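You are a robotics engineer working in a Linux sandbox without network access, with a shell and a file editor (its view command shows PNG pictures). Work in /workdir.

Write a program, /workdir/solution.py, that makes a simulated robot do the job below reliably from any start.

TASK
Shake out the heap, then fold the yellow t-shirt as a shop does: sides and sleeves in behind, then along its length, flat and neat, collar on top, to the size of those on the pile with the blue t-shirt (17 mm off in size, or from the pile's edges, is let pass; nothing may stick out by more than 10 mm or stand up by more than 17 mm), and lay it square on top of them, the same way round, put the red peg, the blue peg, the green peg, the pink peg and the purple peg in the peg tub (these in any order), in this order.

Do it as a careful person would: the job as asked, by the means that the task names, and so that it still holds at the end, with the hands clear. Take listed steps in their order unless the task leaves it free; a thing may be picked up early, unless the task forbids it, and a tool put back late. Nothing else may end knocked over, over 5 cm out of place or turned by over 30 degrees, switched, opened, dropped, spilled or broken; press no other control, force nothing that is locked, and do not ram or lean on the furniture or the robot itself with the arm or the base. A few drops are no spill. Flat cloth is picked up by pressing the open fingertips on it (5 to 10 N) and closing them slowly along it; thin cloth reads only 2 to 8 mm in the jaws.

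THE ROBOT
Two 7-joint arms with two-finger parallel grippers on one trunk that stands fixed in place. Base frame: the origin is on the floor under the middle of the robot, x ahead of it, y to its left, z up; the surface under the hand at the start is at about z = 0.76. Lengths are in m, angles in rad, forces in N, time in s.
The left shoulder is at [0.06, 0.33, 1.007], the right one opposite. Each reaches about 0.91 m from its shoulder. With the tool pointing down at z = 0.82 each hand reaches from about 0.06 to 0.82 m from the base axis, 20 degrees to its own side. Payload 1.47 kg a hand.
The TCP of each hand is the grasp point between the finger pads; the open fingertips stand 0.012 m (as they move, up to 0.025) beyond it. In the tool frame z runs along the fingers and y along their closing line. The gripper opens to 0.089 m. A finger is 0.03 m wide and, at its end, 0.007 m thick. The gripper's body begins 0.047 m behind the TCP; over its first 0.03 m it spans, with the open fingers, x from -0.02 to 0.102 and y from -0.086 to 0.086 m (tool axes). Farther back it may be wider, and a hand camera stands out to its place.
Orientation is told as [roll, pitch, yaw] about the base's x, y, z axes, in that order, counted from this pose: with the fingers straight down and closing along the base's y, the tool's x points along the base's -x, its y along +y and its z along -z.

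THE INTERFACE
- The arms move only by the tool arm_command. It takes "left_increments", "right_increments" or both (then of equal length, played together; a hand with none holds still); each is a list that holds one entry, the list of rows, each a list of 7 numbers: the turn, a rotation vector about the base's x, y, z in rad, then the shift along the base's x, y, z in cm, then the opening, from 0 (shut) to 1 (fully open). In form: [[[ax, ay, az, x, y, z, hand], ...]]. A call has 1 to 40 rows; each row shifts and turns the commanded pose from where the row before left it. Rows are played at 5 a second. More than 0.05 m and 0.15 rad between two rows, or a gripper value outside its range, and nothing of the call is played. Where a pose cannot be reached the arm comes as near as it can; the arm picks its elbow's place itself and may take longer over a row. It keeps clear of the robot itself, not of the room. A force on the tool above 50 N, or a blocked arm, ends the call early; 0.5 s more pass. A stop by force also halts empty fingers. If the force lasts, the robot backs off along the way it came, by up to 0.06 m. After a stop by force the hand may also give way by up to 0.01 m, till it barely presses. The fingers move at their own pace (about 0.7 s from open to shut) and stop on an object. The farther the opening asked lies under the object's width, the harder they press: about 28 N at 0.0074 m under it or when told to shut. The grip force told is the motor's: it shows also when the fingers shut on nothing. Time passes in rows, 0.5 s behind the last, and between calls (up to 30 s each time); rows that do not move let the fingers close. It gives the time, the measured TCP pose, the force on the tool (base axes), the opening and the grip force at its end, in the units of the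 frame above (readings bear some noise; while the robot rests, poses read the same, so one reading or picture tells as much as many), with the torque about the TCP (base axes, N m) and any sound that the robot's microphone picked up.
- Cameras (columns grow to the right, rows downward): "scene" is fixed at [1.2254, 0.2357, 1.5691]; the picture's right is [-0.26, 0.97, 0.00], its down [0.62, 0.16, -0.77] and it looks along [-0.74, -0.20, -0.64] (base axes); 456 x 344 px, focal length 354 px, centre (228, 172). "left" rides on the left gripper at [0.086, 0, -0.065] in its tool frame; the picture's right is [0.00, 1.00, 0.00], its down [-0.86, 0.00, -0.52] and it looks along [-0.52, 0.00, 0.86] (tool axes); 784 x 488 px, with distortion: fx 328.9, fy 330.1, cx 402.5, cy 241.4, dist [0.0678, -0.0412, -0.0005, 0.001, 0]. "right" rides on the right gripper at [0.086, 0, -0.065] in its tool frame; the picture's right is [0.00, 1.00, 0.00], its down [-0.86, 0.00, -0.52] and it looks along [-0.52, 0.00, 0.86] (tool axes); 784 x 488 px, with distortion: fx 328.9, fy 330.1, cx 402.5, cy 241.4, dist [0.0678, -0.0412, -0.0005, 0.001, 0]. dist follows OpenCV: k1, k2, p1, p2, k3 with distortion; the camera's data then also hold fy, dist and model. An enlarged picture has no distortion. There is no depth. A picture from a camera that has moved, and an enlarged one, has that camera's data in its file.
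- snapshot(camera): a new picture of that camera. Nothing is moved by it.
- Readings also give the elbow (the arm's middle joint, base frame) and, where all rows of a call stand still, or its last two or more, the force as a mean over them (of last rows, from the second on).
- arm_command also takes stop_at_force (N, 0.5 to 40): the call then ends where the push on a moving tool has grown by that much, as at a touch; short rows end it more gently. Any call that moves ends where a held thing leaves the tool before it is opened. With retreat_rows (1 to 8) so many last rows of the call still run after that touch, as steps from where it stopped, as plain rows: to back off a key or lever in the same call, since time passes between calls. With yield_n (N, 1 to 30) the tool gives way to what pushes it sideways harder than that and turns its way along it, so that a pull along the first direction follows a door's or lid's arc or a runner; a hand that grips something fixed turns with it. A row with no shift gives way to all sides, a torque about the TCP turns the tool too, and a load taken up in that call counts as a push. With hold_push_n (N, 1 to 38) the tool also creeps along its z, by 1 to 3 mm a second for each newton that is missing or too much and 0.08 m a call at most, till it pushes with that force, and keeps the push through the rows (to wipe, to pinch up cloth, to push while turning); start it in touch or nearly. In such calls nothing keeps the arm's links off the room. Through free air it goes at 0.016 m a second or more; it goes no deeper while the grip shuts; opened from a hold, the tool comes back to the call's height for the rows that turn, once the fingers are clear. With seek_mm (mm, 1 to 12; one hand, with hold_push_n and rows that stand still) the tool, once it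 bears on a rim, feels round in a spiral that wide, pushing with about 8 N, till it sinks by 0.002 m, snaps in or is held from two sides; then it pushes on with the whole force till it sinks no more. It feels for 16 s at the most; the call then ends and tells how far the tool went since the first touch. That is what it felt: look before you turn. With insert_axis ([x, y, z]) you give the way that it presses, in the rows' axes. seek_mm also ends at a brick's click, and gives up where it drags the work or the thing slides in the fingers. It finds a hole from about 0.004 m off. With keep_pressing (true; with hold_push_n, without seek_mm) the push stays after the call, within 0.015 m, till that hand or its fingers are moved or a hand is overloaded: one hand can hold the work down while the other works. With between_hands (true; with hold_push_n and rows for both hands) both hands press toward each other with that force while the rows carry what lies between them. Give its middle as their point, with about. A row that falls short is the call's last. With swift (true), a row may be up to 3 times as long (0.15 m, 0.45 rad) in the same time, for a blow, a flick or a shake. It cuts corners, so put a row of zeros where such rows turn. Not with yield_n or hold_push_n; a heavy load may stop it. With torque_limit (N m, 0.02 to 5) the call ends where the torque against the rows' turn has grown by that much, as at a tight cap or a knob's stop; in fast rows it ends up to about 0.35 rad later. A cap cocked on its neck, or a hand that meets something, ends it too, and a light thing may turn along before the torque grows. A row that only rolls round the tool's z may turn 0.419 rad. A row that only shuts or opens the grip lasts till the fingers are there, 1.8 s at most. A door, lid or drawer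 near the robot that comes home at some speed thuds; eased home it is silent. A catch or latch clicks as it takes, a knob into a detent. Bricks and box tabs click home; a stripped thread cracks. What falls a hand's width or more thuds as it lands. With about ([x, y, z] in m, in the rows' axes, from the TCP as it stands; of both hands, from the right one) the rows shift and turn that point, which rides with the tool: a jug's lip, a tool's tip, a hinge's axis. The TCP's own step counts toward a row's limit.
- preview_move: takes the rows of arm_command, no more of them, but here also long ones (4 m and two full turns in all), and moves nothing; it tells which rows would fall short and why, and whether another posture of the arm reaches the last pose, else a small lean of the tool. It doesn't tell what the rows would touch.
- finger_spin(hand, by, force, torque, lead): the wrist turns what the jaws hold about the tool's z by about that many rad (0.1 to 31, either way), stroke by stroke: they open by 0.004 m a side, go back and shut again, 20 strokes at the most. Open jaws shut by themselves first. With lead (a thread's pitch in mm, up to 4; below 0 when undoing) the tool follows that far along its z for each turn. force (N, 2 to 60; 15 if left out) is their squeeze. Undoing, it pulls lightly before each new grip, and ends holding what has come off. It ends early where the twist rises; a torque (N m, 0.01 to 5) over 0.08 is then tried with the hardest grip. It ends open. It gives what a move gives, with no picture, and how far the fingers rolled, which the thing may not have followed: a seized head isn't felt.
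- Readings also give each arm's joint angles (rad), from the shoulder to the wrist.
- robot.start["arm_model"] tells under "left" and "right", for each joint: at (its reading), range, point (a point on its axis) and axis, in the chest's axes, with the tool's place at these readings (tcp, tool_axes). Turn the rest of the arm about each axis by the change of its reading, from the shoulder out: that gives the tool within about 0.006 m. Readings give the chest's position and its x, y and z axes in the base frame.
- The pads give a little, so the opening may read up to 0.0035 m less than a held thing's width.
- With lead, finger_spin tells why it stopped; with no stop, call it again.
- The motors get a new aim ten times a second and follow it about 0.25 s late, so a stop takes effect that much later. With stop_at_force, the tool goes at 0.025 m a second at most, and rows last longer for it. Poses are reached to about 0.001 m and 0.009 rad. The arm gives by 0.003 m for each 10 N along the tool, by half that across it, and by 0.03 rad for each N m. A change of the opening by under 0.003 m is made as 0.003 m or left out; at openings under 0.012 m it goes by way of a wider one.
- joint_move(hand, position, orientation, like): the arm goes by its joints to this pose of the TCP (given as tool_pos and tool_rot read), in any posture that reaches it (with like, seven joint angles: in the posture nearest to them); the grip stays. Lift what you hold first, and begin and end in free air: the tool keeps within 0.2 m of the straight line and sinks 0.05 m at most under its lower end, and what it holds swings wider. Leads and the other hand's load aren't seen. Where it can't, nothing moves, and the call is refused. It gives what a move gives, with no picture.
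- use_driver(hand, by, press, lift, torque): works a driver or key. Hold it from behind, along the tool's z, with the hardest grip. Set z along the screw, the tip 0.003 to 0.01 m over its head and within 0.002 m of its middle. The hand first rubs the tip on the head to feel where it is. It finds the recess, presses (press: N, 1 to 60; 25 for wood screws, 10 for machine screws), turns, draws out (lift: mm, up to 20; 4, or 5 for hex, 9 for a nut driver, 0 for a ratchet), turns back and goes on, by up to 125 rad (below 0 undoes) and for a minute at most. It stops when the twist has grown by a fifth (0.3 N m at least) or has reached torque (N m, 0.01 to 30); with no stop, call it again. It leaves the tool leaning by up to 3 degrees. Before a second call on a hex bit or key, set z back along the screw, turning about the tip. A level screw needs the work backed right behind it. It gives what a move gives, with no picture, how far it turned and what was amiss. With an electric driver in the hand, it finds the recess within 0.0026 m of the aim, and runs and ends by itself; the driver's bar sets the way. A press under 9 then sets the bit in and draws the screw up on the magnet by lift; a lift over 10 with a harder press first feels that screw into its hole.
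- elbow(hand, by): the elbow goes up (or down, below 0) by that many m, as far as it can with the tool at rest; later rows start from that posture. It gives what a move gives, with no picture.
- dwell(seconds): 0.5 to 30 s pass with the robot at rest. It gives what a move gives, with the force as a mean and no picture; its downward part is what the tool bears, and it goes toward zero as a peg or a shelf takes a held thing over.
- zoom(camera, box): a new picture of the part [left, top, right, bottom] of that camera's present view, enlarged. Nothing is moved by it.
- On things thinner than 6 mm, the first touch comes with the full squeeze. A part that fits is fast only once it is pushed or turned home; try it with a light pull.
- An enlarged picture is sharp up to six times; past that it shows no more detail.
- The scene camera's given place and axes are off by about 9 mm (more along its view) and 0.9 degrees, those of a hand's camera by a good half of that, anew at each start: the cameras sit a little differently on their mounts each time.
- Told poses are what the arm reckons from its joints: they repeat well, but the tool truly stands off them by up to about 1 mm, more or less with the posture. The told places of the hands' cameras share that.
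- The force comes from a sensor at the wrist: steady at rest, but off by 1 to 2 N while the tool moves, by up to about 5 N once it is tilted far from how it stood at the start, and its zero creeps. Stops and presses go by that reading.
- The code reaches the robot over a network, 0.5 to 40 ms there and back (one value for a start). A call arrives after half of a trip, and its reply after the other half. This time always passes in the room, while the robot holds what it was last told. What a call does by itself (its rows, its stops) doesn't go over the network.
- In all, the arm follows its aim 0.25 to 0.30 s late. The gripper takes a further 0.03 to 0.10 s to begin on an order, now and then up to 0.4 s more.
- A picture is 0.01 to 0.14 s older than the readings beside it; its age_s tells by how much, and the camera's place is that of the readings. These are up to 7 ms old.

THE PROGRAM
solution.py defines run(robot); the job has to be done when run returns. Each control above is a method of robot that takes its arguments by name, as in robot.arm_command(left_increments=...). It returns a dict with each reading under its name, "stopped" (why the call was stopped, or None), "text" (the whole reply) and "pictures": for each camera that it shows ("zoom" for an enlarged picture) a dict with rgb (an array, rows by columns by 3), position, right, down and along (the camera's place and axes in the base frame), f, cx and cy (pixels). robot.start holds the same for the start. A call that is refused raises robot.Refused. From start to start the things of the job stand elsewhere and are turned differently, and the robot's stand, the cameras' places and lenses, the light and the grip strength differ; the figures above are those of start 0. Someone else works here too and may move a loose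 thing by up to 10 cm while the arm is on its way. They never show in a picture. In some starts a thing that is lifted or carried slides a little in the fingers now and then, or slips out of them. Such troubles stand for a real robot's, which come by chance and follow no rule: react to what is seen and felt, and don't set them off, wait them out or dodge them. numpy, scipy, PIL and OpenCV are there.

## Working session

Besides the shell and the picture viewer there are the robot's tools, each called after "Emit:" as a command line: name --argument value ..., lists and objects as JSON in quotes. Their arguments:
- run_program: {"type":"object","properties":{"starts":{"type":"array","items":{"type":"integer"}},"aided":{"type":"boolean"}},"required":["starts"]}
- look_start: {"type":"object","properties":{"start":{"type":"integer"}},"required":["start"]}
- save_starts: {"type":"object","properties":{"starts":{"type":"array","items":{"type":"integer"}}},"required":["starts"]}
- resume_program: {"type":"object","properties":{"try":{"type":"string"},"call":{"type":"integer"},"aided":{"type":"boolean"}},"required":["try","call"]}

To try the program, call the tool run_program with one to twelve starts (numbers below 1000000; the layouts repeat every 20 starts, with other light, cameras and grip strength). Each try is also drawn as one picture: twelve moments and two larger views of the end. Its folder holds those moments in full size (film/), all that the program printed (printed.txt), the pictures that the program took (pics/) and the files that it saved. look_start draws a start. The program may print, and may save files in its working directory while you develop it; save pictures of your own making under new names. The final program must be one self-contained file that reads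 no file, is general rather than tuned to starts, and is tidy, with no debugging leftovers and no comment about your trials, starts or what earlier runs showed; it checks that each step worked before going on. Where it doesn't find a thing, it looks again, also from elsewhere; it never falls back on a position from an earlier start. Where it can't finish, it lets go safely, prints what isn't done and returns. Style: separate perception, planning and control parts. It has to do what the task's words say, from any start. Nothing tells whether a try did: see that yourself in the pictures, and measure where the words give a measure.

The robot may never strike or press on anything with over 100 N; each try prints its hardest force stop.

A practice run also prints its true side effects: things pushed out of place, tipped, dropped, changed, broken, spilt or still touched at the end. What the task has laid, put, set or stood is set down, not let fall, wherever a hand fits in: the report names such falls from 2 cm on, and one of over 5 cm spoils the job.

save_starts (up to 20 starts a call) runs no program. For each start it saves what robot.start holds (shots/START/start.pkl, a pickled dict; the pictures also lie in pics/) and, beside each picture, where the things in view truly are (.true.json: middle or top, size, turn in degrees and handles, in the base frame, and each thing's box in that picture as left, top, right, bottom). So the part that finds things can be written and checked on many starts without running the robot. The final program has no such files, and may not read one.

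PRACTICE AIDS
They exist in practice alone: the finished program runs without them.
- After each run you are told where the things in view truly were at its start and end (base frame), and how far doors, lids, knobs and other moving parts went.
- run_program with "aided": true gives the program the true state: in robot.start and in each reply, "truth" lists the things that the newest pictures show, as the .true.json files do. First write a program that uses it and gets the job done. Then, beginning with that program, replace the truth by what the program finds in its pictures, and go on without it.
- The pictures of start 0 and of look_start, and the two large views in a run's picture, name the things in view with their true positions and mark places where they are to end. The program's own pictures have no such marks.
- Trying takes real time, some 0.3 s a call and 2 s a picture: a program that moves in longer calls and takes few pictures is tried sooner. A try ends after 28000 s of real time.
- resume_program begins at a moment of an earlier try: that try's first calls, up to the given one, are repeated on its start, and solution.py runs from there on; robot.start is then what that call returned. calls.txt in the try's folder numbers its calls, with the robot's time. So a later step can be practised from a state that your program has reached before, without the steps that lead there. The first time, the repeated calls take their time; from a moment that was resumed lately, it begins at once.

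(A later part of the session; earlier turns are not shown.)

```bash
cd /workdir; for r in runs/023_*; do echo == $r; grep -h -E "SURVEY|PILE|lying|faults|MISFIT|strip " $r/notes.txt | cut -c1-230; done
```

```text
== runs/023_start159
#19 [18s r58] SURVEY 0.3 -0.037 0.8056 [ 0.0004  0.0076 -0.0027  0.0066  0.0055 -0.0102] [-0.0042  0.0003 -0.0258 -0.0009  0.0027  0.0127]
#103 [253s r2168]    strip 0.4445 [0.1623 0.1644 0.1671 0.1704] 0.1897 0.0033 0.008
#107 [256s r2175] PILE [ 0.4407 -0.2286] 0.5311 0.2284 0.1897 0.8166
#136 [320s r2548]    lying [-0.0061  0.0124] [-0.0046 -0.0021] 0 0.0012 True
#136 [320s r2549]    faults L 0.0063 Wmax -0.0067 W -0.0118 sides [-0.0063 -0.0056] out [0.0016 0.0035] [0.0034 0.0035] up 0.01
#136 [320s r2549] MISFIT 0.7314
== runs/023_start160
#20 [19s r63] SURVEY 0.3 -0.037 0.8007 [-0.0035 -0.0003 -0.0102  0.005   0.0058 -0.0002] [-0.0018 -0.0014 -0.0056 -0.0019 -0.0103 -0.0028]
#204 [476s r3656]    strip 0.4415 [0.1597 0.1698 0.1699 0.1791] 0.1881 0.0058 0.0012
#208 [479s r3662] PILE [ 0.4518 -0.2261] 2.006 0.2269 0.1879 0.8117
#236 [540s r3931]    lying [-0.0063  0.0145] [-0.0053  0.0084] 0 0.0011 True
#236 [540s r3931]    faults L 0.0082 Wmax 0.0031 W -0.006 sides [-0.0073  0.0013] out [0.002  0.0071] [0.0037 0.0045] up 0.01
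#236 [540s r3931] MISFIT 0.8509
== runs/023_start161
#19 [19s r60] SURVEY 0.3 -0.033 0.802 [ 0.0022  0.0036 -0.0037  0.0126 -0.0089 -0.0069] [ 0.0052  0.0019 -0.0026  0.0023  0.0055 -0.0086]
#72 [150s r1356]    strip 0.4473 [0.1656 0.1636 0.1693 0.1885] 0.1893 0.0133 0.0003
#107 [261s r2225]    strip 0.4411 [0.1575 0.1651 0.1652 0.1763] 0.1893 0.003 -0.0036
#111 [265s r2233] PILE [ 0.4416 -0.2151] 0.5091 0.2286 0.1893 0.813
#139 [328s r2625]    lying [0.0032 0.0103] [0.0003 0.0068] 0 0.0014 True
#139 [328s r2625]    faults L 0.0135 Wmax 0.0071 W -0.0032 sides [-0.0033  0.0001] out [0.0036 0.0067] [0.0016 0.0093] up 0.008
#139 [328s r2625] MISFIT 0.9291
== runs/023_start162
#20 [20s r66] SURVEY 0.302 -0.039 0.7923 [-0.0023  0.0001  0.005  -0.0091  0.0039 -0.001 ] [-0.0011 -0.0025 -0.0062 -0.0055  0.0102 -0.0057]
#93 [206s r1708]    strip 0.4436 [0.1503 0.1595 0.165  0.1676] 0.1889 0.0072 -0.0035
#97 [210s r1715] PILE [ 0.4511 -0.2245] 2.3779 0.2272 0.1889 0.8033
#125 [274s r2158]    lying [0.0012 0.0024] [-0.006  -0.0005] 0 0.0016 True
#125 [274s r2159]    faults L 0.0036 Wmax -0.0065 W -0.0202 sides [-0.0107 -0.0095] out [0.0046 0.009 ] [0.0018 0.0025] up 0.012
#125 [274s r2159] MISFIT 1.1866
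#185 [449s r3373]    strip 0.4427 [0.1551 0.1681 0.1688 0.1746] 0.1889 0.0044 -0.0074
#189 [452s r3380] PILE [ 0.4517 -0.2244] 2.3429 0.2278 0.1889 0.8033
#217 [514s r3663]    lying [0.0014 0.0039] [-0.0016  0.01  ] 0 0.0014 True
#217 [514s r3664]    faults L 0.0053 Wmax 0.0085 W -0.0026 sides [-0.0061  0.0035] out [0.0045 0.0066] [0.002  0.0046] up 0.008
#217 [514s r3664] MISFIT 0.6567
== runs/023_start163
#19 [19s r63] SURVEY 0.3 -0.031 0.7866 [-0.0032  0.0045  0.0178  0.0078 -0.0046 -0.02  ] [ 0.0057 -0.0012  0.0116  0.0057  0.0013  0.006 ]
#70 [149s r1326]    strip 0.4407 [0.1632 0.1626 0.1708 0.1746] 0.1883 0.006 0.0036
#74 [152s r1334] PILE [ 0.4521 -0.226 ] 1.5383 0.2274 0.1886 0.7976
#102 [212s r1795]    lying [0.0012 0.0037] [ 0.0156 -0.0081] 0 0.0011 True
#102 [212s r1796]    faults L 0.0048 Wmax 0.0075 W -0.0062 sides [ 0.0063 -0.0125] out [0.0093 0.0044] [0.0029 0.0035] up 0.008
#102 [212s r1796] MISFIT 0.9273
== runs/023_start164
#20 [20s r67] SURVEY 0.3 -0.039 0.7944 [ 0.0018 -0.0059  0.0022  0.006   0.0074  0.0025] [-0.0001 -0.0081  0.0092  0.0112  0.0104  0.0028]
#74 [157s r1369]    strip 0.4417 [0.1587 0.1639 0.1646 0.1745] 0.189 0.0025 0.0006
#78 [161s r1376] PILE [ 0.4398 -0.2026] 4.0483 0.2269 0.1889 0.8054
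#106 [224s r1814]    lying [-0.0018  0.0066] [0.0139 0.0065] 0 0.0016 True
#106 [224s r1815]    faults L 0.0048 Wmax 0.0204 W 0.0 sides [ 0.0037 -0.0037] out [0.0102 0.0101] [0.002  0.0023] up 0.006
#106 [224s r1815] MISFIT 1.1991
#212 [542s r3763]    strip 0.4392 [0.1521 0.1641 0.169  0.172 ] 0.1889 0.0055 0.0031
#216 [545s r3769] PILE [ 0.4395 -0.2027] 4.0698 0.2274 0.1893 0.8054
#246 [610s r4128]    lying [-0.0013  0.005 ] [ 0.0027 -0.0053] 0 0.0012 True
#246 [610s r4129]    faults L 0.0037 Wmax -0.0026 W -0.013 sides [-0.0027 -0.0103] out [0.0054 0.005 ] [0.003  0.0022] up 0.008
#246 [610s r4129] MISFIT 0.7656
== runs/023_start165
#19 [19s r62] SURVEY 0.302 -0.037 0.7963 [0.0022 0.0002 0.0045 0.0053 0.0075 0.0025] [-0.0001 -0.003  -0.0072  0.0004  0.0006 -0.0083]
#88 [226s r1994]    strip 0.4458 [0.1496 0.1529 0.1684 0.1684] 0.1885 0.0132 0.0119
#116 [305s r2546]    strip 0.4443 [0.148  0.1484 0.1647 0.1688] 0.1885 0.0123 0.0031
#145 [382s r3045]    strip 0.4442 [0.1518 0.1521 0.1586 0.166 ] 0.1885 0.0049 -0.0
#149 [386s r3053] PILE [ 0.4427 -0.2206] 3.1744 0.2274 0.1892 0.8073
#178 [450s r3444]    lying [0.0048 0.0018] [-0.0073 -0.004 ] 0 0.0015 True
#178 [450s r3445]    faults L 0.0066 Wmax -0.0113 W -0.0211 sides [-0.0125 -0.0086] out [0.0052 0.0046] [0.0019 0.0031] up 0.01
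#178 [450s r3445] MISFIT 1.2418
#249 [640s r4526]    strip 0.4328 [0.156  0.161  0.1624 0.1682] 0.1892 0.0027 -0.0049
#253 [644s r4533] PILE [ 0.4426 -0.2208] 3.1416 0.2275 0.189 0.8073
#281 [707s r4794]    lying [0.0079 0.0056] [0.0035 0.0048] 0 0.001 True
#281 [707s r4795]    faults L 0.0134 Wmax 0.0083 W -0.0076 sides [-0.0041 -0.0035] out [0.0075 0.0084] [0.0021 0.0029] up 0.008
#281 [707s r4795] MISFIT 0.836
== runs/023_start166
#20 [19s r66] SURVEY 0.302 -0.031 0.7998 [-0.0011 -0.0003  0.0101  0.0037  0.0021  0.0018] [ 0.0003 -0.     -0.0013  0.0052 -0.0059  0.011 ]
#70 [141s r1212]    strip 0.4368 [0.1593 0.1645 0.1653 0.1846] 0.1889 0.003 -0.0053
#105 [244s r2008]    strip 0.4417 [0.1584 0.166  0.1667 0.1771] 0.1889 0.0039 0.0023
#109 [247s r2015] PILE [ 0.449 -0.193] 0.0917 0.2271 0.189 0.8108
#138 [310s r2424]    lying [-0.0012  0.005 ] [ 0.008  -0.0011] 0 0.0011 True
#138 [310s r2425]    faults L 0.0038 Wmax 0.007 W -0.0018 sides [ 0.0032 -0.005 ] out [0.0048 0.0039] [0.0061 0.0026] up 0.006
#138 [310s r2425] MISFIT 0.6113
== runs/023_start167
#20 [20s r66] SURVEY 0.302 -0.027 0.7921 [ 0.0035 -0.0013  0.0083 -0.0034  0.0102 -0.0112] [ 0.0011 -0.0004 -0.0039 -0.0007 -0.0002 -0.0009]
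#105 [252s r2239]    strip 0.4335 [0.1545 0.1622 0.163  0.1766] 0.1904 0.0022 0.007
#109 [255s r2246] PILE [ 0.4489 -0.2175] 0.9839 0.2289 0.1903 0.8031
#140 [320s r2661]    lying [0.0062 0.006 ] [-0.0044  0.0091] 0 0.0011 True
#140 [320s r2662]    faults L 0.0122 Wmax 0.0048 W -0.0055 sides [-0.0082  0.0027] out [0.0038 0.0064] [0.004  0.0025] up 0.008
#140 [320s r2662] MISFIT 0.7183
== runs/023_start168
#20 [22s r64] SURVEY 0.302 -0.039 0.7925 [-0.0017  0.0035  0.0027 -0.0003 -0.0015  0.007 ] [ 0.0005 -0.0015  0.0018  0.0061 -0.0033  0.0019]
#112 [260s r2269]    strip 0.445 [0.159  0.1579 0.1658 0.1804] 0.189 0.0056 0.003
#116 [264s r2276] PILE [ 0.453  -0.2256] 2.2758 0.2273 0.1887 0.8035
#144 [325s r2675]    lying [0.0023 0.0024] [-0.002  -0.0005] 0 0.0009 True
#144 [325s r2675]    faults L 0.0047 Wmax -0.0025 W -0.0152 sides [-0.006  -0.0092] out [0.004  0.0087] [0.0024 0.0019] up 0.01
#144 [325s r2675] MISFIT 0.8937
== runs/023_start169
#19 [20s r63] SURVEY 0.3 -0.035 0.7973 [-0.0014  0.0068 -0.0033  0.0019 -0.0016  0.0152] [-0.0029 -0.002   0.0151 -0.0001  0.003  -0.0005]
#73 [159s r1339]    strip 0.4503 [0.1651 0.1632 0.1682 0.1784] 0.1893 0.004 -0.0048
#77 [162s r1347] PILE [ 0.4433 -0.2166] -2.4969 0.2265 0.1884 0.8083
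#106 [226s r1808]    lying [-0.0041  0.0087] [0.0052 0.0045] 0 0.001 True
#106 [226s r1808]    faults L 0.0046 Wmax 0.0098 W -0.0065 sides [-0.0029 -0.0036] out [0.0081 0.0081] [0.0017 0.003 ] up 0.008
#106 [226s r1808] MISFIT 0.8139
== runs/023_start174
#20 [20s r62] SURVEY 0.204 -0.035 0.7957 [ 0.0008  0.003  -0.0061  0.0105 -0.0068 -0.0041] [-0.0088 -0.0016 -0.0081 -0.0007  0.0001  0.0019]
#197 [480s r3616]    strip 0.4388 [0.1542 0.1608 0.1614 0.168 ] 0.1905 0.0024 -0.0034
#201 [483s r3623] PILE [ 0.3392 -0.2257] 3.8057 0.2297 0.1901 0.8067
#229 [543s r3868]    lying [-0.0051  0.0123] [-0.0087  0.0017] 0 0.0011 True
#229 [543s r3868]    faults L 0.0072 Wmax -0.007 W -0.0166 sides [-0.0126 -0.004 ] out [0.0039 0.0057] [0.0023 0.0029] up 0.008
#229 [543s r3868] MISFIT 0.9742
```

```bash
cd /workdir; python3 - <<'E'
import json,numpy as np,glob,re
for r in sorted(glob.glob('runs/023_*')):
    T=[json.loads(l) for l in open(r+'/truth.jsonl')]
    for l in open(r+'/notes.txt'):
        if 'UNPATTED' in l or 'MISFIT' in l:
            n=int(l.split()[0][1:])
            t=[d for d in T if d['n']<=n][-1]
            y=[x for x in t['truth'] if x['name'].startswith('yellow')][0]
            print(r[-3:],l.split()[3],{k:v for k,v in y.items() if k not in('name','box','own_corners')})
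E
```

```text
159 UNPATTED {'centre': [0.418, -0.229, 0.817], 'corners': [[0.317, -0.145, 0.82], [0.324, -0.314, 0.82], [0.536, -0.305, 0.821], [0.523, -0.134, 0.81]], 'top_z': 0.842, 'lies_open': 0.28, 'neck': [0.538, -0.24, 0.803]}
159 MISFIT {'centre': [0.418, -0.229, 0.815], 'corners': [[0.316, -0.145, 0.818], [0.323, -0.314, 0.818], [0.537, -0.306, 0.819], [0.523, -0.133, 0.809]], 'top_z': 0.84, 'lies_open': 0.29, 'neck': [0.539, -0.24, 0.803]}
160 UNPATTED {'centre': [0.428, -0.224, 0.815], 'corners': [[0.322, -0.154, 0.827], [0.333, -0.312, 0.825], [0.553, -0.297, 0.824], [0.514, -0.115, 0.804]], 'top_z': 0.839, 'lies_open': 0.29, 'neck': [0.541, -0.219, 0.803]}
160 MISFIT {'centre': [0.429, -0.224, 0.814], 'corners': [[0.322, -0.154, 0.826], [0.335, -0.312, 0.826], [0.552, -0.3, 0.822], [0.514, -0.116, 0.8]], 'top_z': 0.837, 'lies_open': 0.29, 'neck': [0.544, -0.22, 0.803]}
161 UNPATTED {'centre': [0.422, -0.214, 0.815], 'corners': [[0.323, -0.135, 0.814], [0.328, -0.302, 0.816], [0.525, -0.308, 0.814], [0.534, -0.124, 0.81]], 'top_z': 0.837, 'lies_open': 0.3, 'neck': [0.544, -0.204, 0.803]}
161 MISFIT {'centre': [0.422, -0.214, 0.814], 'corners': [[0.323, -0.134, 0.814], [0.329, -0.302, 0.816], [0.527, -0.309, 0.813], [0.534, -0.124, 0.809]], 'top_z': 0.836, 'lies_open': 0.3, 'neck': [0.544, -0.204, 0.803]}
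162 UNPATTED {'centre': [0.437, -0.222, 0.817], 'corners': [[0.337, -0.145, 0.816], [0.34, -0.305, 0.818], [0.549, -0.295, 0.813], [0.54, -0.123, 0.816]], 'top_z': 0.844, 'lies_open': 0.27, 'neck': [0.555, -0.218, 0.803]}
162 MISFIT {'centre': [0.438, -0.223, 0.816], 'corners': [[0.339, -0.144, 0.817], [0.34, -0.305, 0.818], [0.551, -0.298, 0.811], [0.539, -0.123, 0.816]], 'top_z': 0.841, 'lies_open': 0.27, 'neck': [0.556, -0.219, 0.803]}
162 UNPATTED {'centre': [0.439, -0.221, 0.814], 'corners': [[0.338, -0.144, 0.814], [0.344, -0.317, 0.823], [0.538, -0.319, 0.812], [0.543, -0.12, 0.805]], 'top_z': 0.835, 'lies_open': 0.31, 'neck': [0.557, -0.216, 0.803]}
162 MISFIT {'centre': [0.439, -0.22, 0.813], 'corners': [[0.338, -0.143, 0.814], [0.345, -0.317, 0.825], [0.539, -0.319, 0.81], [0.541, -0.118, 0.802]], 'top_z': 0.832, 'lies_open': 0.31, 'neck': [0.558, -0.214, 0.803]}
163 UNPATTED {'centre': [0.438, -0.237, 0.814], 'corners': [[0.339, -0.146, 0.817], [0.337, -0.318, 0.812], [0.551, -0.322, 0.823], [0.54, -0.134, 0.807]], 'top_z': 0.837, 'lies_open': 0.29, 'neck': [0.555, -0.232, 0.803]}
163 MISFIT {'centre': [0.438, -0.237, 0.812], 'corners': [[0.339, -0.145, 0.815], [0.337, -0.318, 0.813], [0.552, -0.322, 0.822], [0.539, -0.133, 0.807]], 'top_z': 0.832, 'lies_open': 0.29, 'neck': [0.556, -0.23, 0.803]}
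164 UNPATTED {'centre': [0.427, -0.206, 0.816], 'corners': [[0.322, -0.128, 0.821], [0.328, -0.29, 0.827], [0.535, -0.294, 0.817], [0.516, -0.092, 0.812]], 'top_z': 0.839, 'lies_open': 0.3, 'neck': [0.541, -0.21, 0.803]}
164 MISFIT {'centre': [0.427, -0.206, 0.814], 'corners': [[0.323, -0.127, 0.822], [0.328, -0.29, 0.828], [0.533, -0.302, 0.812], [0.515, -0.092, 0.808]], 'top_z': 0.834, 'lies_open': 0.3, 'neck': [0.542, -0.209, 0.803]}
164 UNPATTED {'centre': [0.423, -0.208, 0.815], 'corners': [[0.323, -0.125, 0.822], [0.328, -0.296, 0.817], [0.539, -0.288, 0.81], [0.522, -0.103, 0.807]], 'top_z': 0.837, 'lies_open': 0.28, 'neck': [0.539, -0.201, 0.803]}
164 MISFIT {'centre': [0.424, -0.208, 0.814], 'corners': [[0.323, -0.124, 0.821], [0.329, -0.295, 0.818], [0.541, -0.288, 0.811], [0.52, -0.102, 0.806]], 'top_z': 0.836, 'lies_open': 0.28, 'neck': [0.54, -0.2, 0.803]}
165 UNPATTED {'centre': [0.429, -0.218, 0.817], 'corners': [[0.319, -0.149, 0.821], [0.336, -0.303, 0.812], [0.538, -0.291, 0.814], [0.537, -0.125, 0.814]], 'top_z': 0.843, 'lies_open': 0.27, 'neck': [0.547, -0.205, 0.803]}
165 MISFIT {'centre': [0.43, -0.219, 0.815], 'corners': [[0.321, -0.148, 0.821], [0.336, -0.303, 0.812], [0.545, -0.287, 0.813], [0.538, -0.124, 0.81]], 'top_z': 0.839, 'lies_open': 0.28, 'neck': [0.549, -0.208, 0.803]}
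165 UNPATTED {'centre': [0.43, -0.22, 0.815], 'corners': [[0.328, -0.139, 0.809], [0.333, -0.307, 0.815], [0.539, -0.32, 0.804], [0.529, -0.111, 0.796]], 'top_z': 0.836, 'lies_open': 0.3, 'neck': [0.549, -0.207, 0.803]}
165 MISFIT {'centre': [0.431, -0.22, 0.814], 'corners': [[0.327, -0.138, 0.809], [0.333, -0.31, 0.814], [0.54, -0.32, 0.803], [0.53, -0.109, 0.798]], 'top_z': 0.834, 'lies_open': 0.31, 'neck': [0.549, -0.206, 0.803]}
166 UNPATTED {'centre': [0.431, -0.198, 0.816], 'corners': [[0.334, -0.105, 0.824], [0.338, -0.284, 0.816], [0.545, -0.284, 0.832], [0.529, -0.099, 0.805]], 'top_z': 0.84, 'lies_open': 0.29, 'neck': [0.547, -0.208, 0.803]}
166 MISFIT {'centre': [0.431, -0.198, 0.814], 'corners': [[0.332, -0.106, 0.825], [0.337, -0.284, 0.815], [0.543, -0.287, 0.828], [0.522, -0.093, 0.801]], 'top_z': 0.835, 'lies_open': 0.3, 'neck': [0.547, -0.208, 0.803]}
167 UNPATTED {'centre': [0.434, -0.214, 0.814], 'corners': [[0.329, -0.134, 0.821], [0.335, -0.303, 0.814], [0.555, -0.297, 0.815], [0.528, -0.106, 0.791]], 'top_z': 0.835, 'lies_open': 0.31, 'neck': [0.554, -0.22, 0.803]}
167 MISFIT {'centre': [0.434, -0.214, 0.813], 'corners': [[0.334, -0.127, 0.819], [0.335, -0.304, 0.813], [0.554, -0.3, 0.812], [0.528, -0.106, 0.791]], 'top_z': 0.833, 'lies_open': 0.31, 'neck': [0.555, -0.219, 0.803]}
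168 UNPATTED {'centre': [0.437, -0.228, 0.818], 'corners': [[0.33, -0.157, 0.821], [0.342, -0.306, 0.823], [0.555, -0.298, 0.82], [0.532, -0.125, 0.809]], 'top_z': 0.844, 'lies_open': 0.28, 'neck': [0.551, -0.217, 0.803]}
168 MISFIT {'centre': [0.438, -0.228, 0.816], 'corners': [[0.332, -0.156, 0.822], [0.345, -0.308, 0.814], [0.557, -0.303, 0.819], [0.532, -0.125, 0.806]], 'top_z': 0.84, 'lies_open': 0.28, 'neck': [0.553, -0.216, 0.803]}
169 UNPATTED {'centre': [0.424, -0.217, 0.815], 'corners': [[0.319, -0.286, 0.821], [0.518, -0.326, 0.813], [0.527, -0.12, 0.802], [0.333, -0.131, 0.815]], 'top_z': 0.839, 'lies_open': 0.29, 'neck': [0.54, -0.213, 0.803]}
169 MISFIT {'centre': [0.425, -0.217, 0.814], 'corners': [[0.324, -0.294, 0.818], [0.52, -0.326, 0.812], [0.526, -0.119, 0.803], [0.333, -0.13, 0.815]], 'top_z': 0.839, 'lies_open': 0.29, 'neck': [0.54, -0.212, 0.803]}
174 UNPATTED {'centre': [0.313, -0.223, 0.815], 'corners': [[0.202, -0.157, 0.822], [0.222, -0.314, 0.815], [0.436, -0.3, 0.81], [0.417, -0.128, 0.815]], 'top_z': 0.841, 'lies_open': 0.28, 'neck': [0.431, -0.214, 0.803]}
174 MISFIT {'centre': [0.313, -0.223, 0.814], 'corners': [[0.202, -0.156, 0.818], [0.222, -0.314, 0.816], [0.435, -0.302, 0.808], [0.417, -0.128, 0.813]], 'top_z': 0.835, 'lies_open': 0.28, 'neck': [0.432, -0.215, 0.803]}
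```

```bash
cd /workdir; rm -f /tmp/a.png; python3 dev/stacks.py 023 UNPATTED >/dev/null; cp /tmp/a.png /tmp/b.png; python3 dev/stacks.py 023 >/dev/null; ls -la /tmp/a.png /tmp/b.png
```

```text
-rw-r--r-- 1 agent agent 3888028 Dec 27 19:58 /tmp/a.png
-rw-r--r-- 1 agent agent 3880338 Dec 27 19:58 /tmp/b.png
```

View /tmp/a.png

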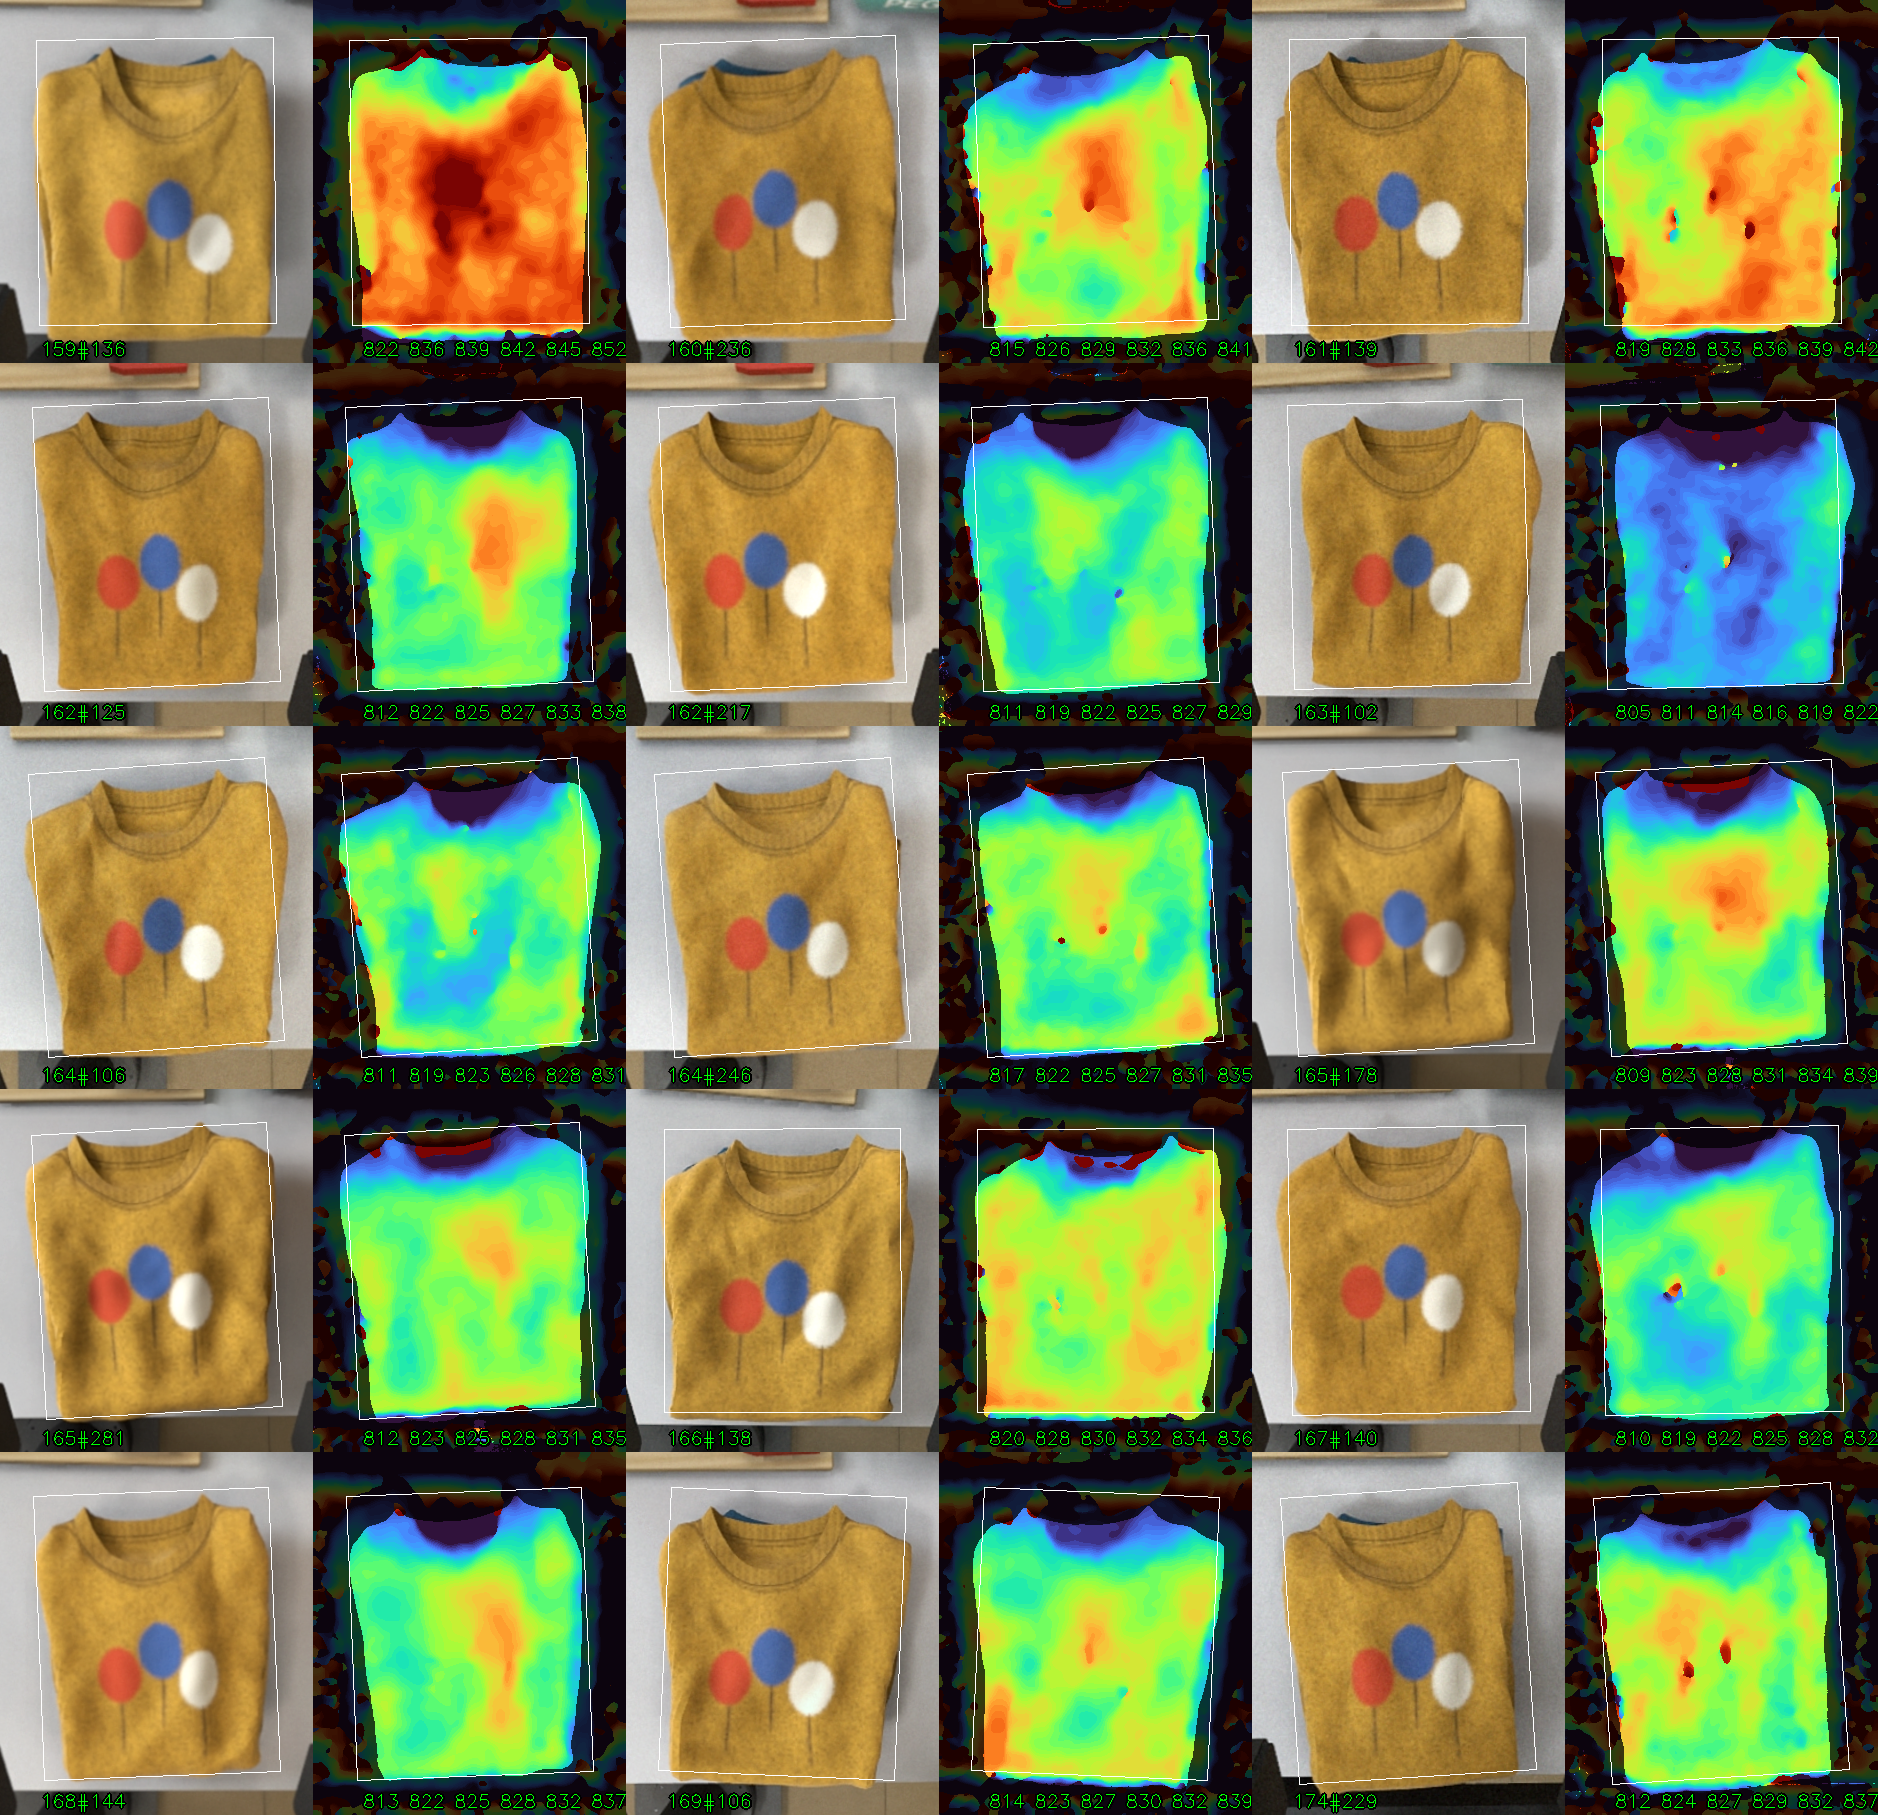

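```bash
cd /workdir; grep -h " touch " runs/023_*/notes.txt | awk '{print $NF}' | sort | uniq -c; cat dev/ed.py; cat dev/mock.py; sed -n 1,60p runs/023_start166/notes.txt | grep -v ' T ' | cut -c1-220 | head -30
```

```text
      1 0.7692]
      1 0.7693]
      3 0.7694]
      4 0.7695]
      3 0.7696]
      8 0.7697]
     15 0.7698]
      5 0.7699]
      2 0.7702]
      3 0.7703]
      3 0.7704]
      3 0.7705]
      4 0.7706]
      5 ]
def sub(path, old, new, count=1):
    path='/workdir/src/'+path if '/' not in path else path
    s=open(path).read(); assert old in s, (path, old); open(path,'w').write(s.replace(old,new,count))
def cut(path, start, end, new):
    path='/workdir/src/'+path if '/' not in path else path
    s=open(path).read(); i=s.index(start); j=s.index(end,i) if end else len(s); open(path,'w').write(s[:i]+new+s[j:])
import sys,pickle,copy,os; sys.path.insert(0,'/workdir'); sys.path.insert(0,'/workdir/dev')
import numpy as np, cv2
from scipy.spatial.transform import Rotation as Rot
from util import load, project
from kin import K,R0
class Refused(Exception): pass
def segdist(a,b,c,d):
    t=np.linspace(0,1,12)[:,None]; P=a+(b-a)*t; Q=c+(d-c)*t
    return np.linalg.norm(P[:,None]-Q[None],axis=2).min()
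def capsules(h,q):
    t,R,P,A=K[h].fk(q); z=R[:,2]; x=R[:,0]; y=R[:,1]
    top=t-0.247*z
    return [('upper',P[1],P[3],0.06),('fore1',P[3],P[5]+0.22*A[4]*np.sign((P[3]-P[5])@A[4]),0.055),('fore',P[5]+0.22*A[4]*np.sign((P[3]-P[5])@A[4]),P[5],0.05),('wrist',P[5],top,0.045),('body',top,t-0.09*z,0.04),('palm',t-0.08*z+0.03*y,t-0.08*z-0.03*y,0.035),('cam',t-0.15*z+0.03*x,t-0.075*z+0.085*x,0.022),('box',t-0.085*z-0.04*x+0.008*y,t-0.085*z-0.04*x-0.008*y,0.021),('fing',t-0.05*z,t+0.01*z,0.018)]
class Mock:
    Refused=Refused
    def __init__(s,start=0,tex='runs/003_start0/pics/029_left.png',err=np.zeros(6),verbose=False):
        s.start=pickle.load(open(f'/workdir/shots/{start}/start.pkl','rb')); s.d={k:v for k,v in s.start.items() if k not in('pictures','arm_model')}
        s.tex=load('/workdir/'+tex); s.err=err; s.v=verbose; s.n=0
        s.p={h:np.array(s.d[h+'_tool_pos']) for h in K}; s.R={h:Rot.from_euler('xyz',s.d[h+'_tool_rot']).as_matrix()@R0 for h in K}
        s.q={h:np.array(s.d[h+'_joint angles']) for h in K}; s.g={h:1.0 for h in K}; s.t=0; s.rays=None
    def out(s):
        s.n+=1
        for h in K:
            s.d[h+'_tool_pos']=list(s.p[h]); s.d[h+'_tool_rot']=list(Rot.from_matrix(s.R[h]@R0).as_euler('xyz')); s.d[h+'_joint angles']=list(s.q[h])
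            s.d[h+'_finger_gap']=max(0.003,s.g[h]*0.089)
        s.d.update(time=s.t,stopped=None,text='',pictures={}); return dict(s.d)
    def arm_command(s,swift=False,**k):
        rows={h:k[h+'_increments'][0] for h in K if h+'_increments' in k}; n=len(next(iter(rows.values()))); assert all(len(r)==n for r in rows.values()) and n<=40
        worst={}; near=(1,)
        for i in range(n):
            for h,r in rows.items():
                r=np.array(r[i]); m=3 if swift else 1
                assert np.linalg.norm(r[:3])<=0.15*m and np.linalg.norm(r[3:6])<=5*m and 0<=r[6]<=1,(h,i,r)
                s.p[h]=s.p[h]+r[3:6]/100; s.R[h]=Rot.from_rotvec(r[:3]).as_matrix()@s.R[h]; s.g[h]=r[6]
                q=s.q[h].copy(); q[2]*=0.9
                s.q[h],e=K[h].ik(s.p[h],s.R[h],q,25)
                if e>0.004: worst[h]=f'{i} {e:.3f} {s.p[h].round(2)} {s.q[h].round(1)}'
            near=min(near,min((segdist(a[1],a[2],b[1],b[2])-a[3]-b[3],a[0],b[0],i) for a in capsules('left',s.q['left']) for b in capsules('right',s.q['right'])))
        s.t+=n*0.2+0.5
        if worst: print(f'#{s.n+1} IK',worst)
        if near[0]<float(os.environ.get("N",0.02)): print(f'#{s.n+1} NEAR {near[0]:.3f}',*near[1:])
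        if s.v: print(f'#{s.n+1} {s.t:.1f}',*[f'{h[0]} {s.p[h].round(3)} {s.q[h].round(1)}' for h in rows])
        return s.out()
    def elbow(s,hand,by):
        for _ in range(20):
            q=s.q[hand].copy(); q[2]*=0.7; s.q[hand],e=K[hand].ik(s.p[hand],s.R[hand],q)
        s.t+=1; return s.out()
    def joint_move(s,hand,position,orientation,like):
        s.p[hand]=np.array(position); s.R[hand]=Rot.from_euler('xyz',orientation).as_matrix()@R0; s.q[hand],e=K[hand].ik(s.p[hand],s.R[hand],like); s.t+=3
        if s.v: print('jm',s.q[hand].round(2),e)
        return s.out()
    def dwell(s,seconds): s.t+=seconds; return s.out()
    def snapshot(s,camera):
        o=s.out(); pic=dict(s.start['pictures'][camera])
        if camera!='scene':
            R=s.R[camera]; A=R@np.array([[0,1,0],[-0.857,0,-0.515],[-0.515,0,0.857]]).T; A=Rot.from_matrix(A).as_matrix(); c=s.p[camera]+R@[0.086,0,-0.065]
            pic.update(position=c,right=A[:,0],down=A[:,1],along=A[:,2])
            H,W=pic['rgb'].shape[:2]; uv=np.dstack(np.meshgrid(np.arange(W)+.5,np.arange(H)+.5)).reshape(-1,1,2)
            n=cv2.undistortPoints(uv,np.array([[pic['f'],0,pic['cx']],[0,pic['fy'],pic['cy']],[0,0,1]]),np.array(pic['dist'])).reshape(H,W,2)
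            c2=c+A@s.err[:3]; A2=A@Rot.from_rotvec(s.err[3:]).as_matrix()
            d=np.dstack([n,np.ones((H,W))])@A2.T; P=c2+d*((0.76-c2[2])/np.minimum(d[...,2],-1e-3))[...,None]
            m=project(s.tex,P).astype(np.float32)-0.5; im=cv2.remap(s.tex['rgb'],m[...,0],m[...,1],cv2.INTER_LINEAR)
            if camera=='right' and s.g['left']==0 and s.p['left'][2]>1.3:
                im[:]=(180,165,160); t=s.p['left']; a=A[:,0]*0.07
                cv2.fillPoly(im,[project(pic,np.array([t-[0,0,0.3]+a,t-[0,0,0.48],t-[0,0,0.3]-a])).astype(np.int32)],(200,140,50))
            pic['rgb']=im
        o['pictures']={camera:pic}; return o
if __name__=='__main__':
    import solution
    os.chdir('/tmp'); open('notes.txt','w')
    m=Mock(int(sys.argv[1]),*sys.argv[2:3],err=np.array([0.003,-0.004,0.002,0.006,-0.005,0.004]),verbose='V' in os.environ); solution.run(m)
    print(*[l for l in open('notes.txt') if '   . ' not in l],sep='')
#3 [1s r9]    . arm l [ 359  156 1150] g88.8 F[-0.2, -0.5, -0.4] q[ 1.1 -0.4 -0.4  1.9 -0.2  1.7 -2.4] r [ 334 -621 1150] g88.8 F[0.0, -0.1, -0.1] q[-1.  -0.2  0.1  1.8  0.   1.6  2.3]
#4 [5s r17]    . arm l [ 420  340 1131] g88.8 F[-1.2, 0.0, 0.4] q[ 0.6 -0.5 -0.8  2.   0.2  1.6 -1.6] r [ 449 -241 1131] g88.8 F[-0.2, -0.1, 0.2] q[-0.5 -0.2  0.9  1.7 -0.4  1.7  2. ]
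#6 [6s r23]    . elb l [ 420  340 1131] g88.8 F[-1.3, 0.0, 0.3] q[ 0.2 -0.3 -0.4  2.   0.4  1.6 -1.8] r [ 449 -241 1131] g88.8 F[-0.1, -0.2, 0.1] q[-0.5 -0.2  0.9  1.7 -0.4  1.7  2. ]
#6 [6s r23]    ! left hand out of reach, approached as far as the arm can: row 1
#8 [7s r27]    . elb l [ 420  340 1131] g88.8 F[-1.4, 0.2, 0.3] q[ 0.2 -0.3 -0.4  2.   0.4  1.6 -1.8] r [ 449 -241 1131] g88.8 F[0.0, -0.1, 0.2] q[-0.5 -0.2  0.9  1.7 -0.4  1.7  2. ]
#8 [7s r27]    ! right hand out of reach, approached as far as the arm can: row 1
#9 [10s r32]    . arm l [ 554  267 1035] g88.8 F[-1.1, 0.3, 0.2] q[ 0.2 -0.1 -0.1  2.   0.2  1.  -0.8] r [ 554 -123 1034] g88.8 F[-0.1, 0.0, 0.0] q[-0.4  0.2  1.   1.7 -0.5  1.3  1.5]
#12 [11s r39]    . elb l [ 554  267 1035] g88.8 F[-0.9, 0.1, 0.4] q[ 0.2 -0.1 -0.1  2.   0.2  1.  -0.8] r [ 554 -123 1034] g88.8 F[0.1, 0.0, -0.1] q[-0.4  0.2  1.   1.7 -0.5  1.3  1.5]
#12 [11s r39]    ! right hand out of reach, approached as far as the arm can: row 1
#13 [13s r46]    . arm l [ 410  200 1159] g88.8 F[-0.9, 0.8, 1.2] q[ 0.1 -0.8  0.3  2.3  0.   1.1  0.3] r [ 410 -200 1160] g88.8 F[-0.2, -0.2, 0.0] q[-0.2 -0.8  0.4  2.3  0.2  1.1  0.2]
#16 [14s r52]    . elb l [ 410  200 1159] g88.8 F[-1.1, 0.1, 1.2] q[ 0.1 -0.8  0.3  2.3  0.   1.1  0.3] r [ 410 -201 1160] g88.8 F[-0.2, -0.2, 0.0] q[ 0.2 -0.7  0.2  2.3 -0.1  1.1  0.4]
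#16 [14s r52]    ! right hand out of reach, approached as far as the arm can: row 1
#17 [18s r59]    . arm l [ 410  200 1159] g88.8 F[-1.0, 0.7, 1.1] q[ 0.1 -0.8  0.3  2.3  0.   1.1  0.3] r [ 376 -252  989] g88.8 F[-0.2, -0.1, 0.3] q[ 0.2 -1.   0.1  2.9 -0.1  0.7  0.3]
#19 [19s r64]    . arm l [ 410  201 1159] g88.8 F[-1.1, 0.5, 1.0] q[ 0.1 -0.8  0.3  2.3  0.   1.1  0.3] r [ 377 -132  990] g88.8 F[-0.2, -0.2, 0.2] q[ 0.2 -0.7  0.5  2.7 -0.   0.6  0.6]
#20 [19s r66] SURVEY 0.302 -0.031 0.7998 [-0.0011 -0.0003  0.0101  0.0037  0.0021  0.0018] [ 0.0003 -0.     -0.0013  0.0052 -0.0059  0.011 ]
#21 [21s r71]    . arm l [ 410  200 1159] g88.8 F[-1.2, 0.6, 1.1] q[ 0.1 -0.8  0.3  2.3  0.   1.1  0.3] r [ 402 -221 1160] g88.8 F[-0.2, 0.0, 0.2] q[ 0.2 -0.8  0.2  2.3 -0.1  1.1  0.3]
#23 [23s r76]    . arm l [ 410  200 1159] g88.8 F[-1.1, 0.6, 1.2] q[ 0.1 -0.8  0.3  2.3  0.   1.1  0.3] r [ 387 -193 1020] g88.8 F[-0.2, -0.2, -0.1] q[ 0.2 -0.8  0.3  2.7 -0.   0.7  0.5]
#25 [25s r83]    . arm l [ 496  400 1212] g88.8 F[-0.8, 0.2, 1.0] q[-0.  -0.4 -0.1  1.8  0.   1.3 -0.2] r [ 402 -220 1160] g88.8 F[-0.2, -0.2, 0.0] q[ 0.2 -0.8  0.2  2.3 -0.1  1.1  0.3]
#26 [25s r85] STATE 0 area 0.0284 neck 0.0032 0.0414 up False [] hem False frame False exp None
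#27 [28s r91]    . joi l [ 496  400 1212] g88.8 F[-0.4, 0.4, 0.7] q[-0.  -0.4 -0.1  1.8  0.   1.3 -0.2] r [ 542 -245 1153] g88.8 F[-0.1, 0.1, 0.0] q[-0.2 -0.4  0.3  2.7 -0.3 -0.6  0.4]
#28 [29s r94]    . arm l [ 496  400 1213] g88.8 F[-0.5, 0.4, 0.8] q[-0.  -0.4 -0.1  1.8  0.   1.3 -0.2] r [ 542 -245 1154] g88.8 F[-0.2, 0.2, 0.1] q[-0.2 -0.4  0.3  2.7 -0.3 -0.6  0.4]
#29 [32s r117]    . arm l [454 517 789] g50.1 F[-0.5, -0.1, 0.9] q[-0.2  0.2 -0.2  2.4  0.1  0.6 -0.1] r [ 542 -245 1155] g88.8 F[-0.3, 0.0, 0.1] q[-0.2 -0.4  0.3  2.7 -0.3 -0.6  0.4]
#30 [36s r230]    . arm l [456 517 789] g6.3 F[0.0, -1.1, 7.0] q[-0.2  0.2 -0.2  2.4  0.1  0.6 -0.1] r [ 542 -245 1155] g88.8 F[-0.1, 0.1, 0.0] q[-0.2 -0.4  0.3  2.7 -0.3 -0.6  0.4]
#30 [36s r230] HANG [0.4557 0.5169 0.7641] tip
#31 [39s r295]    . arm l [ 440  249 1117] g6.3 F[-1.0, 0.0, -0.1] q[ 0.1 -0.6  0.1  2.2  0.   1.1 -0. ] r [ 542 -245 1155] g88.8 F[-0.2, 0.0, 0.0] q[-0.2 -0.4  0.3  2.7 -0.3 -0.6  0.4]
#32 [42s r345]    . arm l [ 442  251 1440] g6.3 F[-2.4, 1.1, 2.0] q[ 0.1 -0.7  0.   1.8  0.1  0.9 -0. ] r [ 326   74 1118] g88.8 F[0.2, 0.1, -0.1] q[ 0.3 -0.4  0.5  2.8 -0.4 -0.7  0.4]
#34 [45s r376]    . arm l [ 442  251 1440] g6.3 F[-2.6, 1.2, 2.3] q[ 0.1 -0.7  0.   1.8  0.1  0.9 -0. ] r [ 438   38 1055] g88.8 F[0.4, 0.7, -0.3] q[ 0.2  0.3  0.1  2.2 -1.4 -1.2  0.6]
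#36 [48s r402]    . arm l [ 442  251 1440] g6.3 F[-2.6, 1.3, 2.2] q[ 0.1 -0.7  0.   1.8  0.1  0.9 -0. ] r [ 342   74 1056] g88.8 F[0.1, 0.3, 0.0] q[ 0.5 -0.1  0.5  2.8 -0.  -1.   0.1]
#37 [48s r404] low end [0.4938 0.215  1.0202] from holder [ 0.0305 -0.0316 -0.4085] miss -0.0004 gap 0.0063
#38 [50s r422]    . arm l [ 442  251 1440] g6.3 F[-2.4, 1.4, 2.1] q[ 0.1 -0.7  0.   1.8  0.1  0.9 -0. ] r [ 494  215 1032] g88.8 F[0.3, 0.3, -0.2] q[ 0.5  0.6  0.4  2.  -0.1 -1.  -0.2]
```

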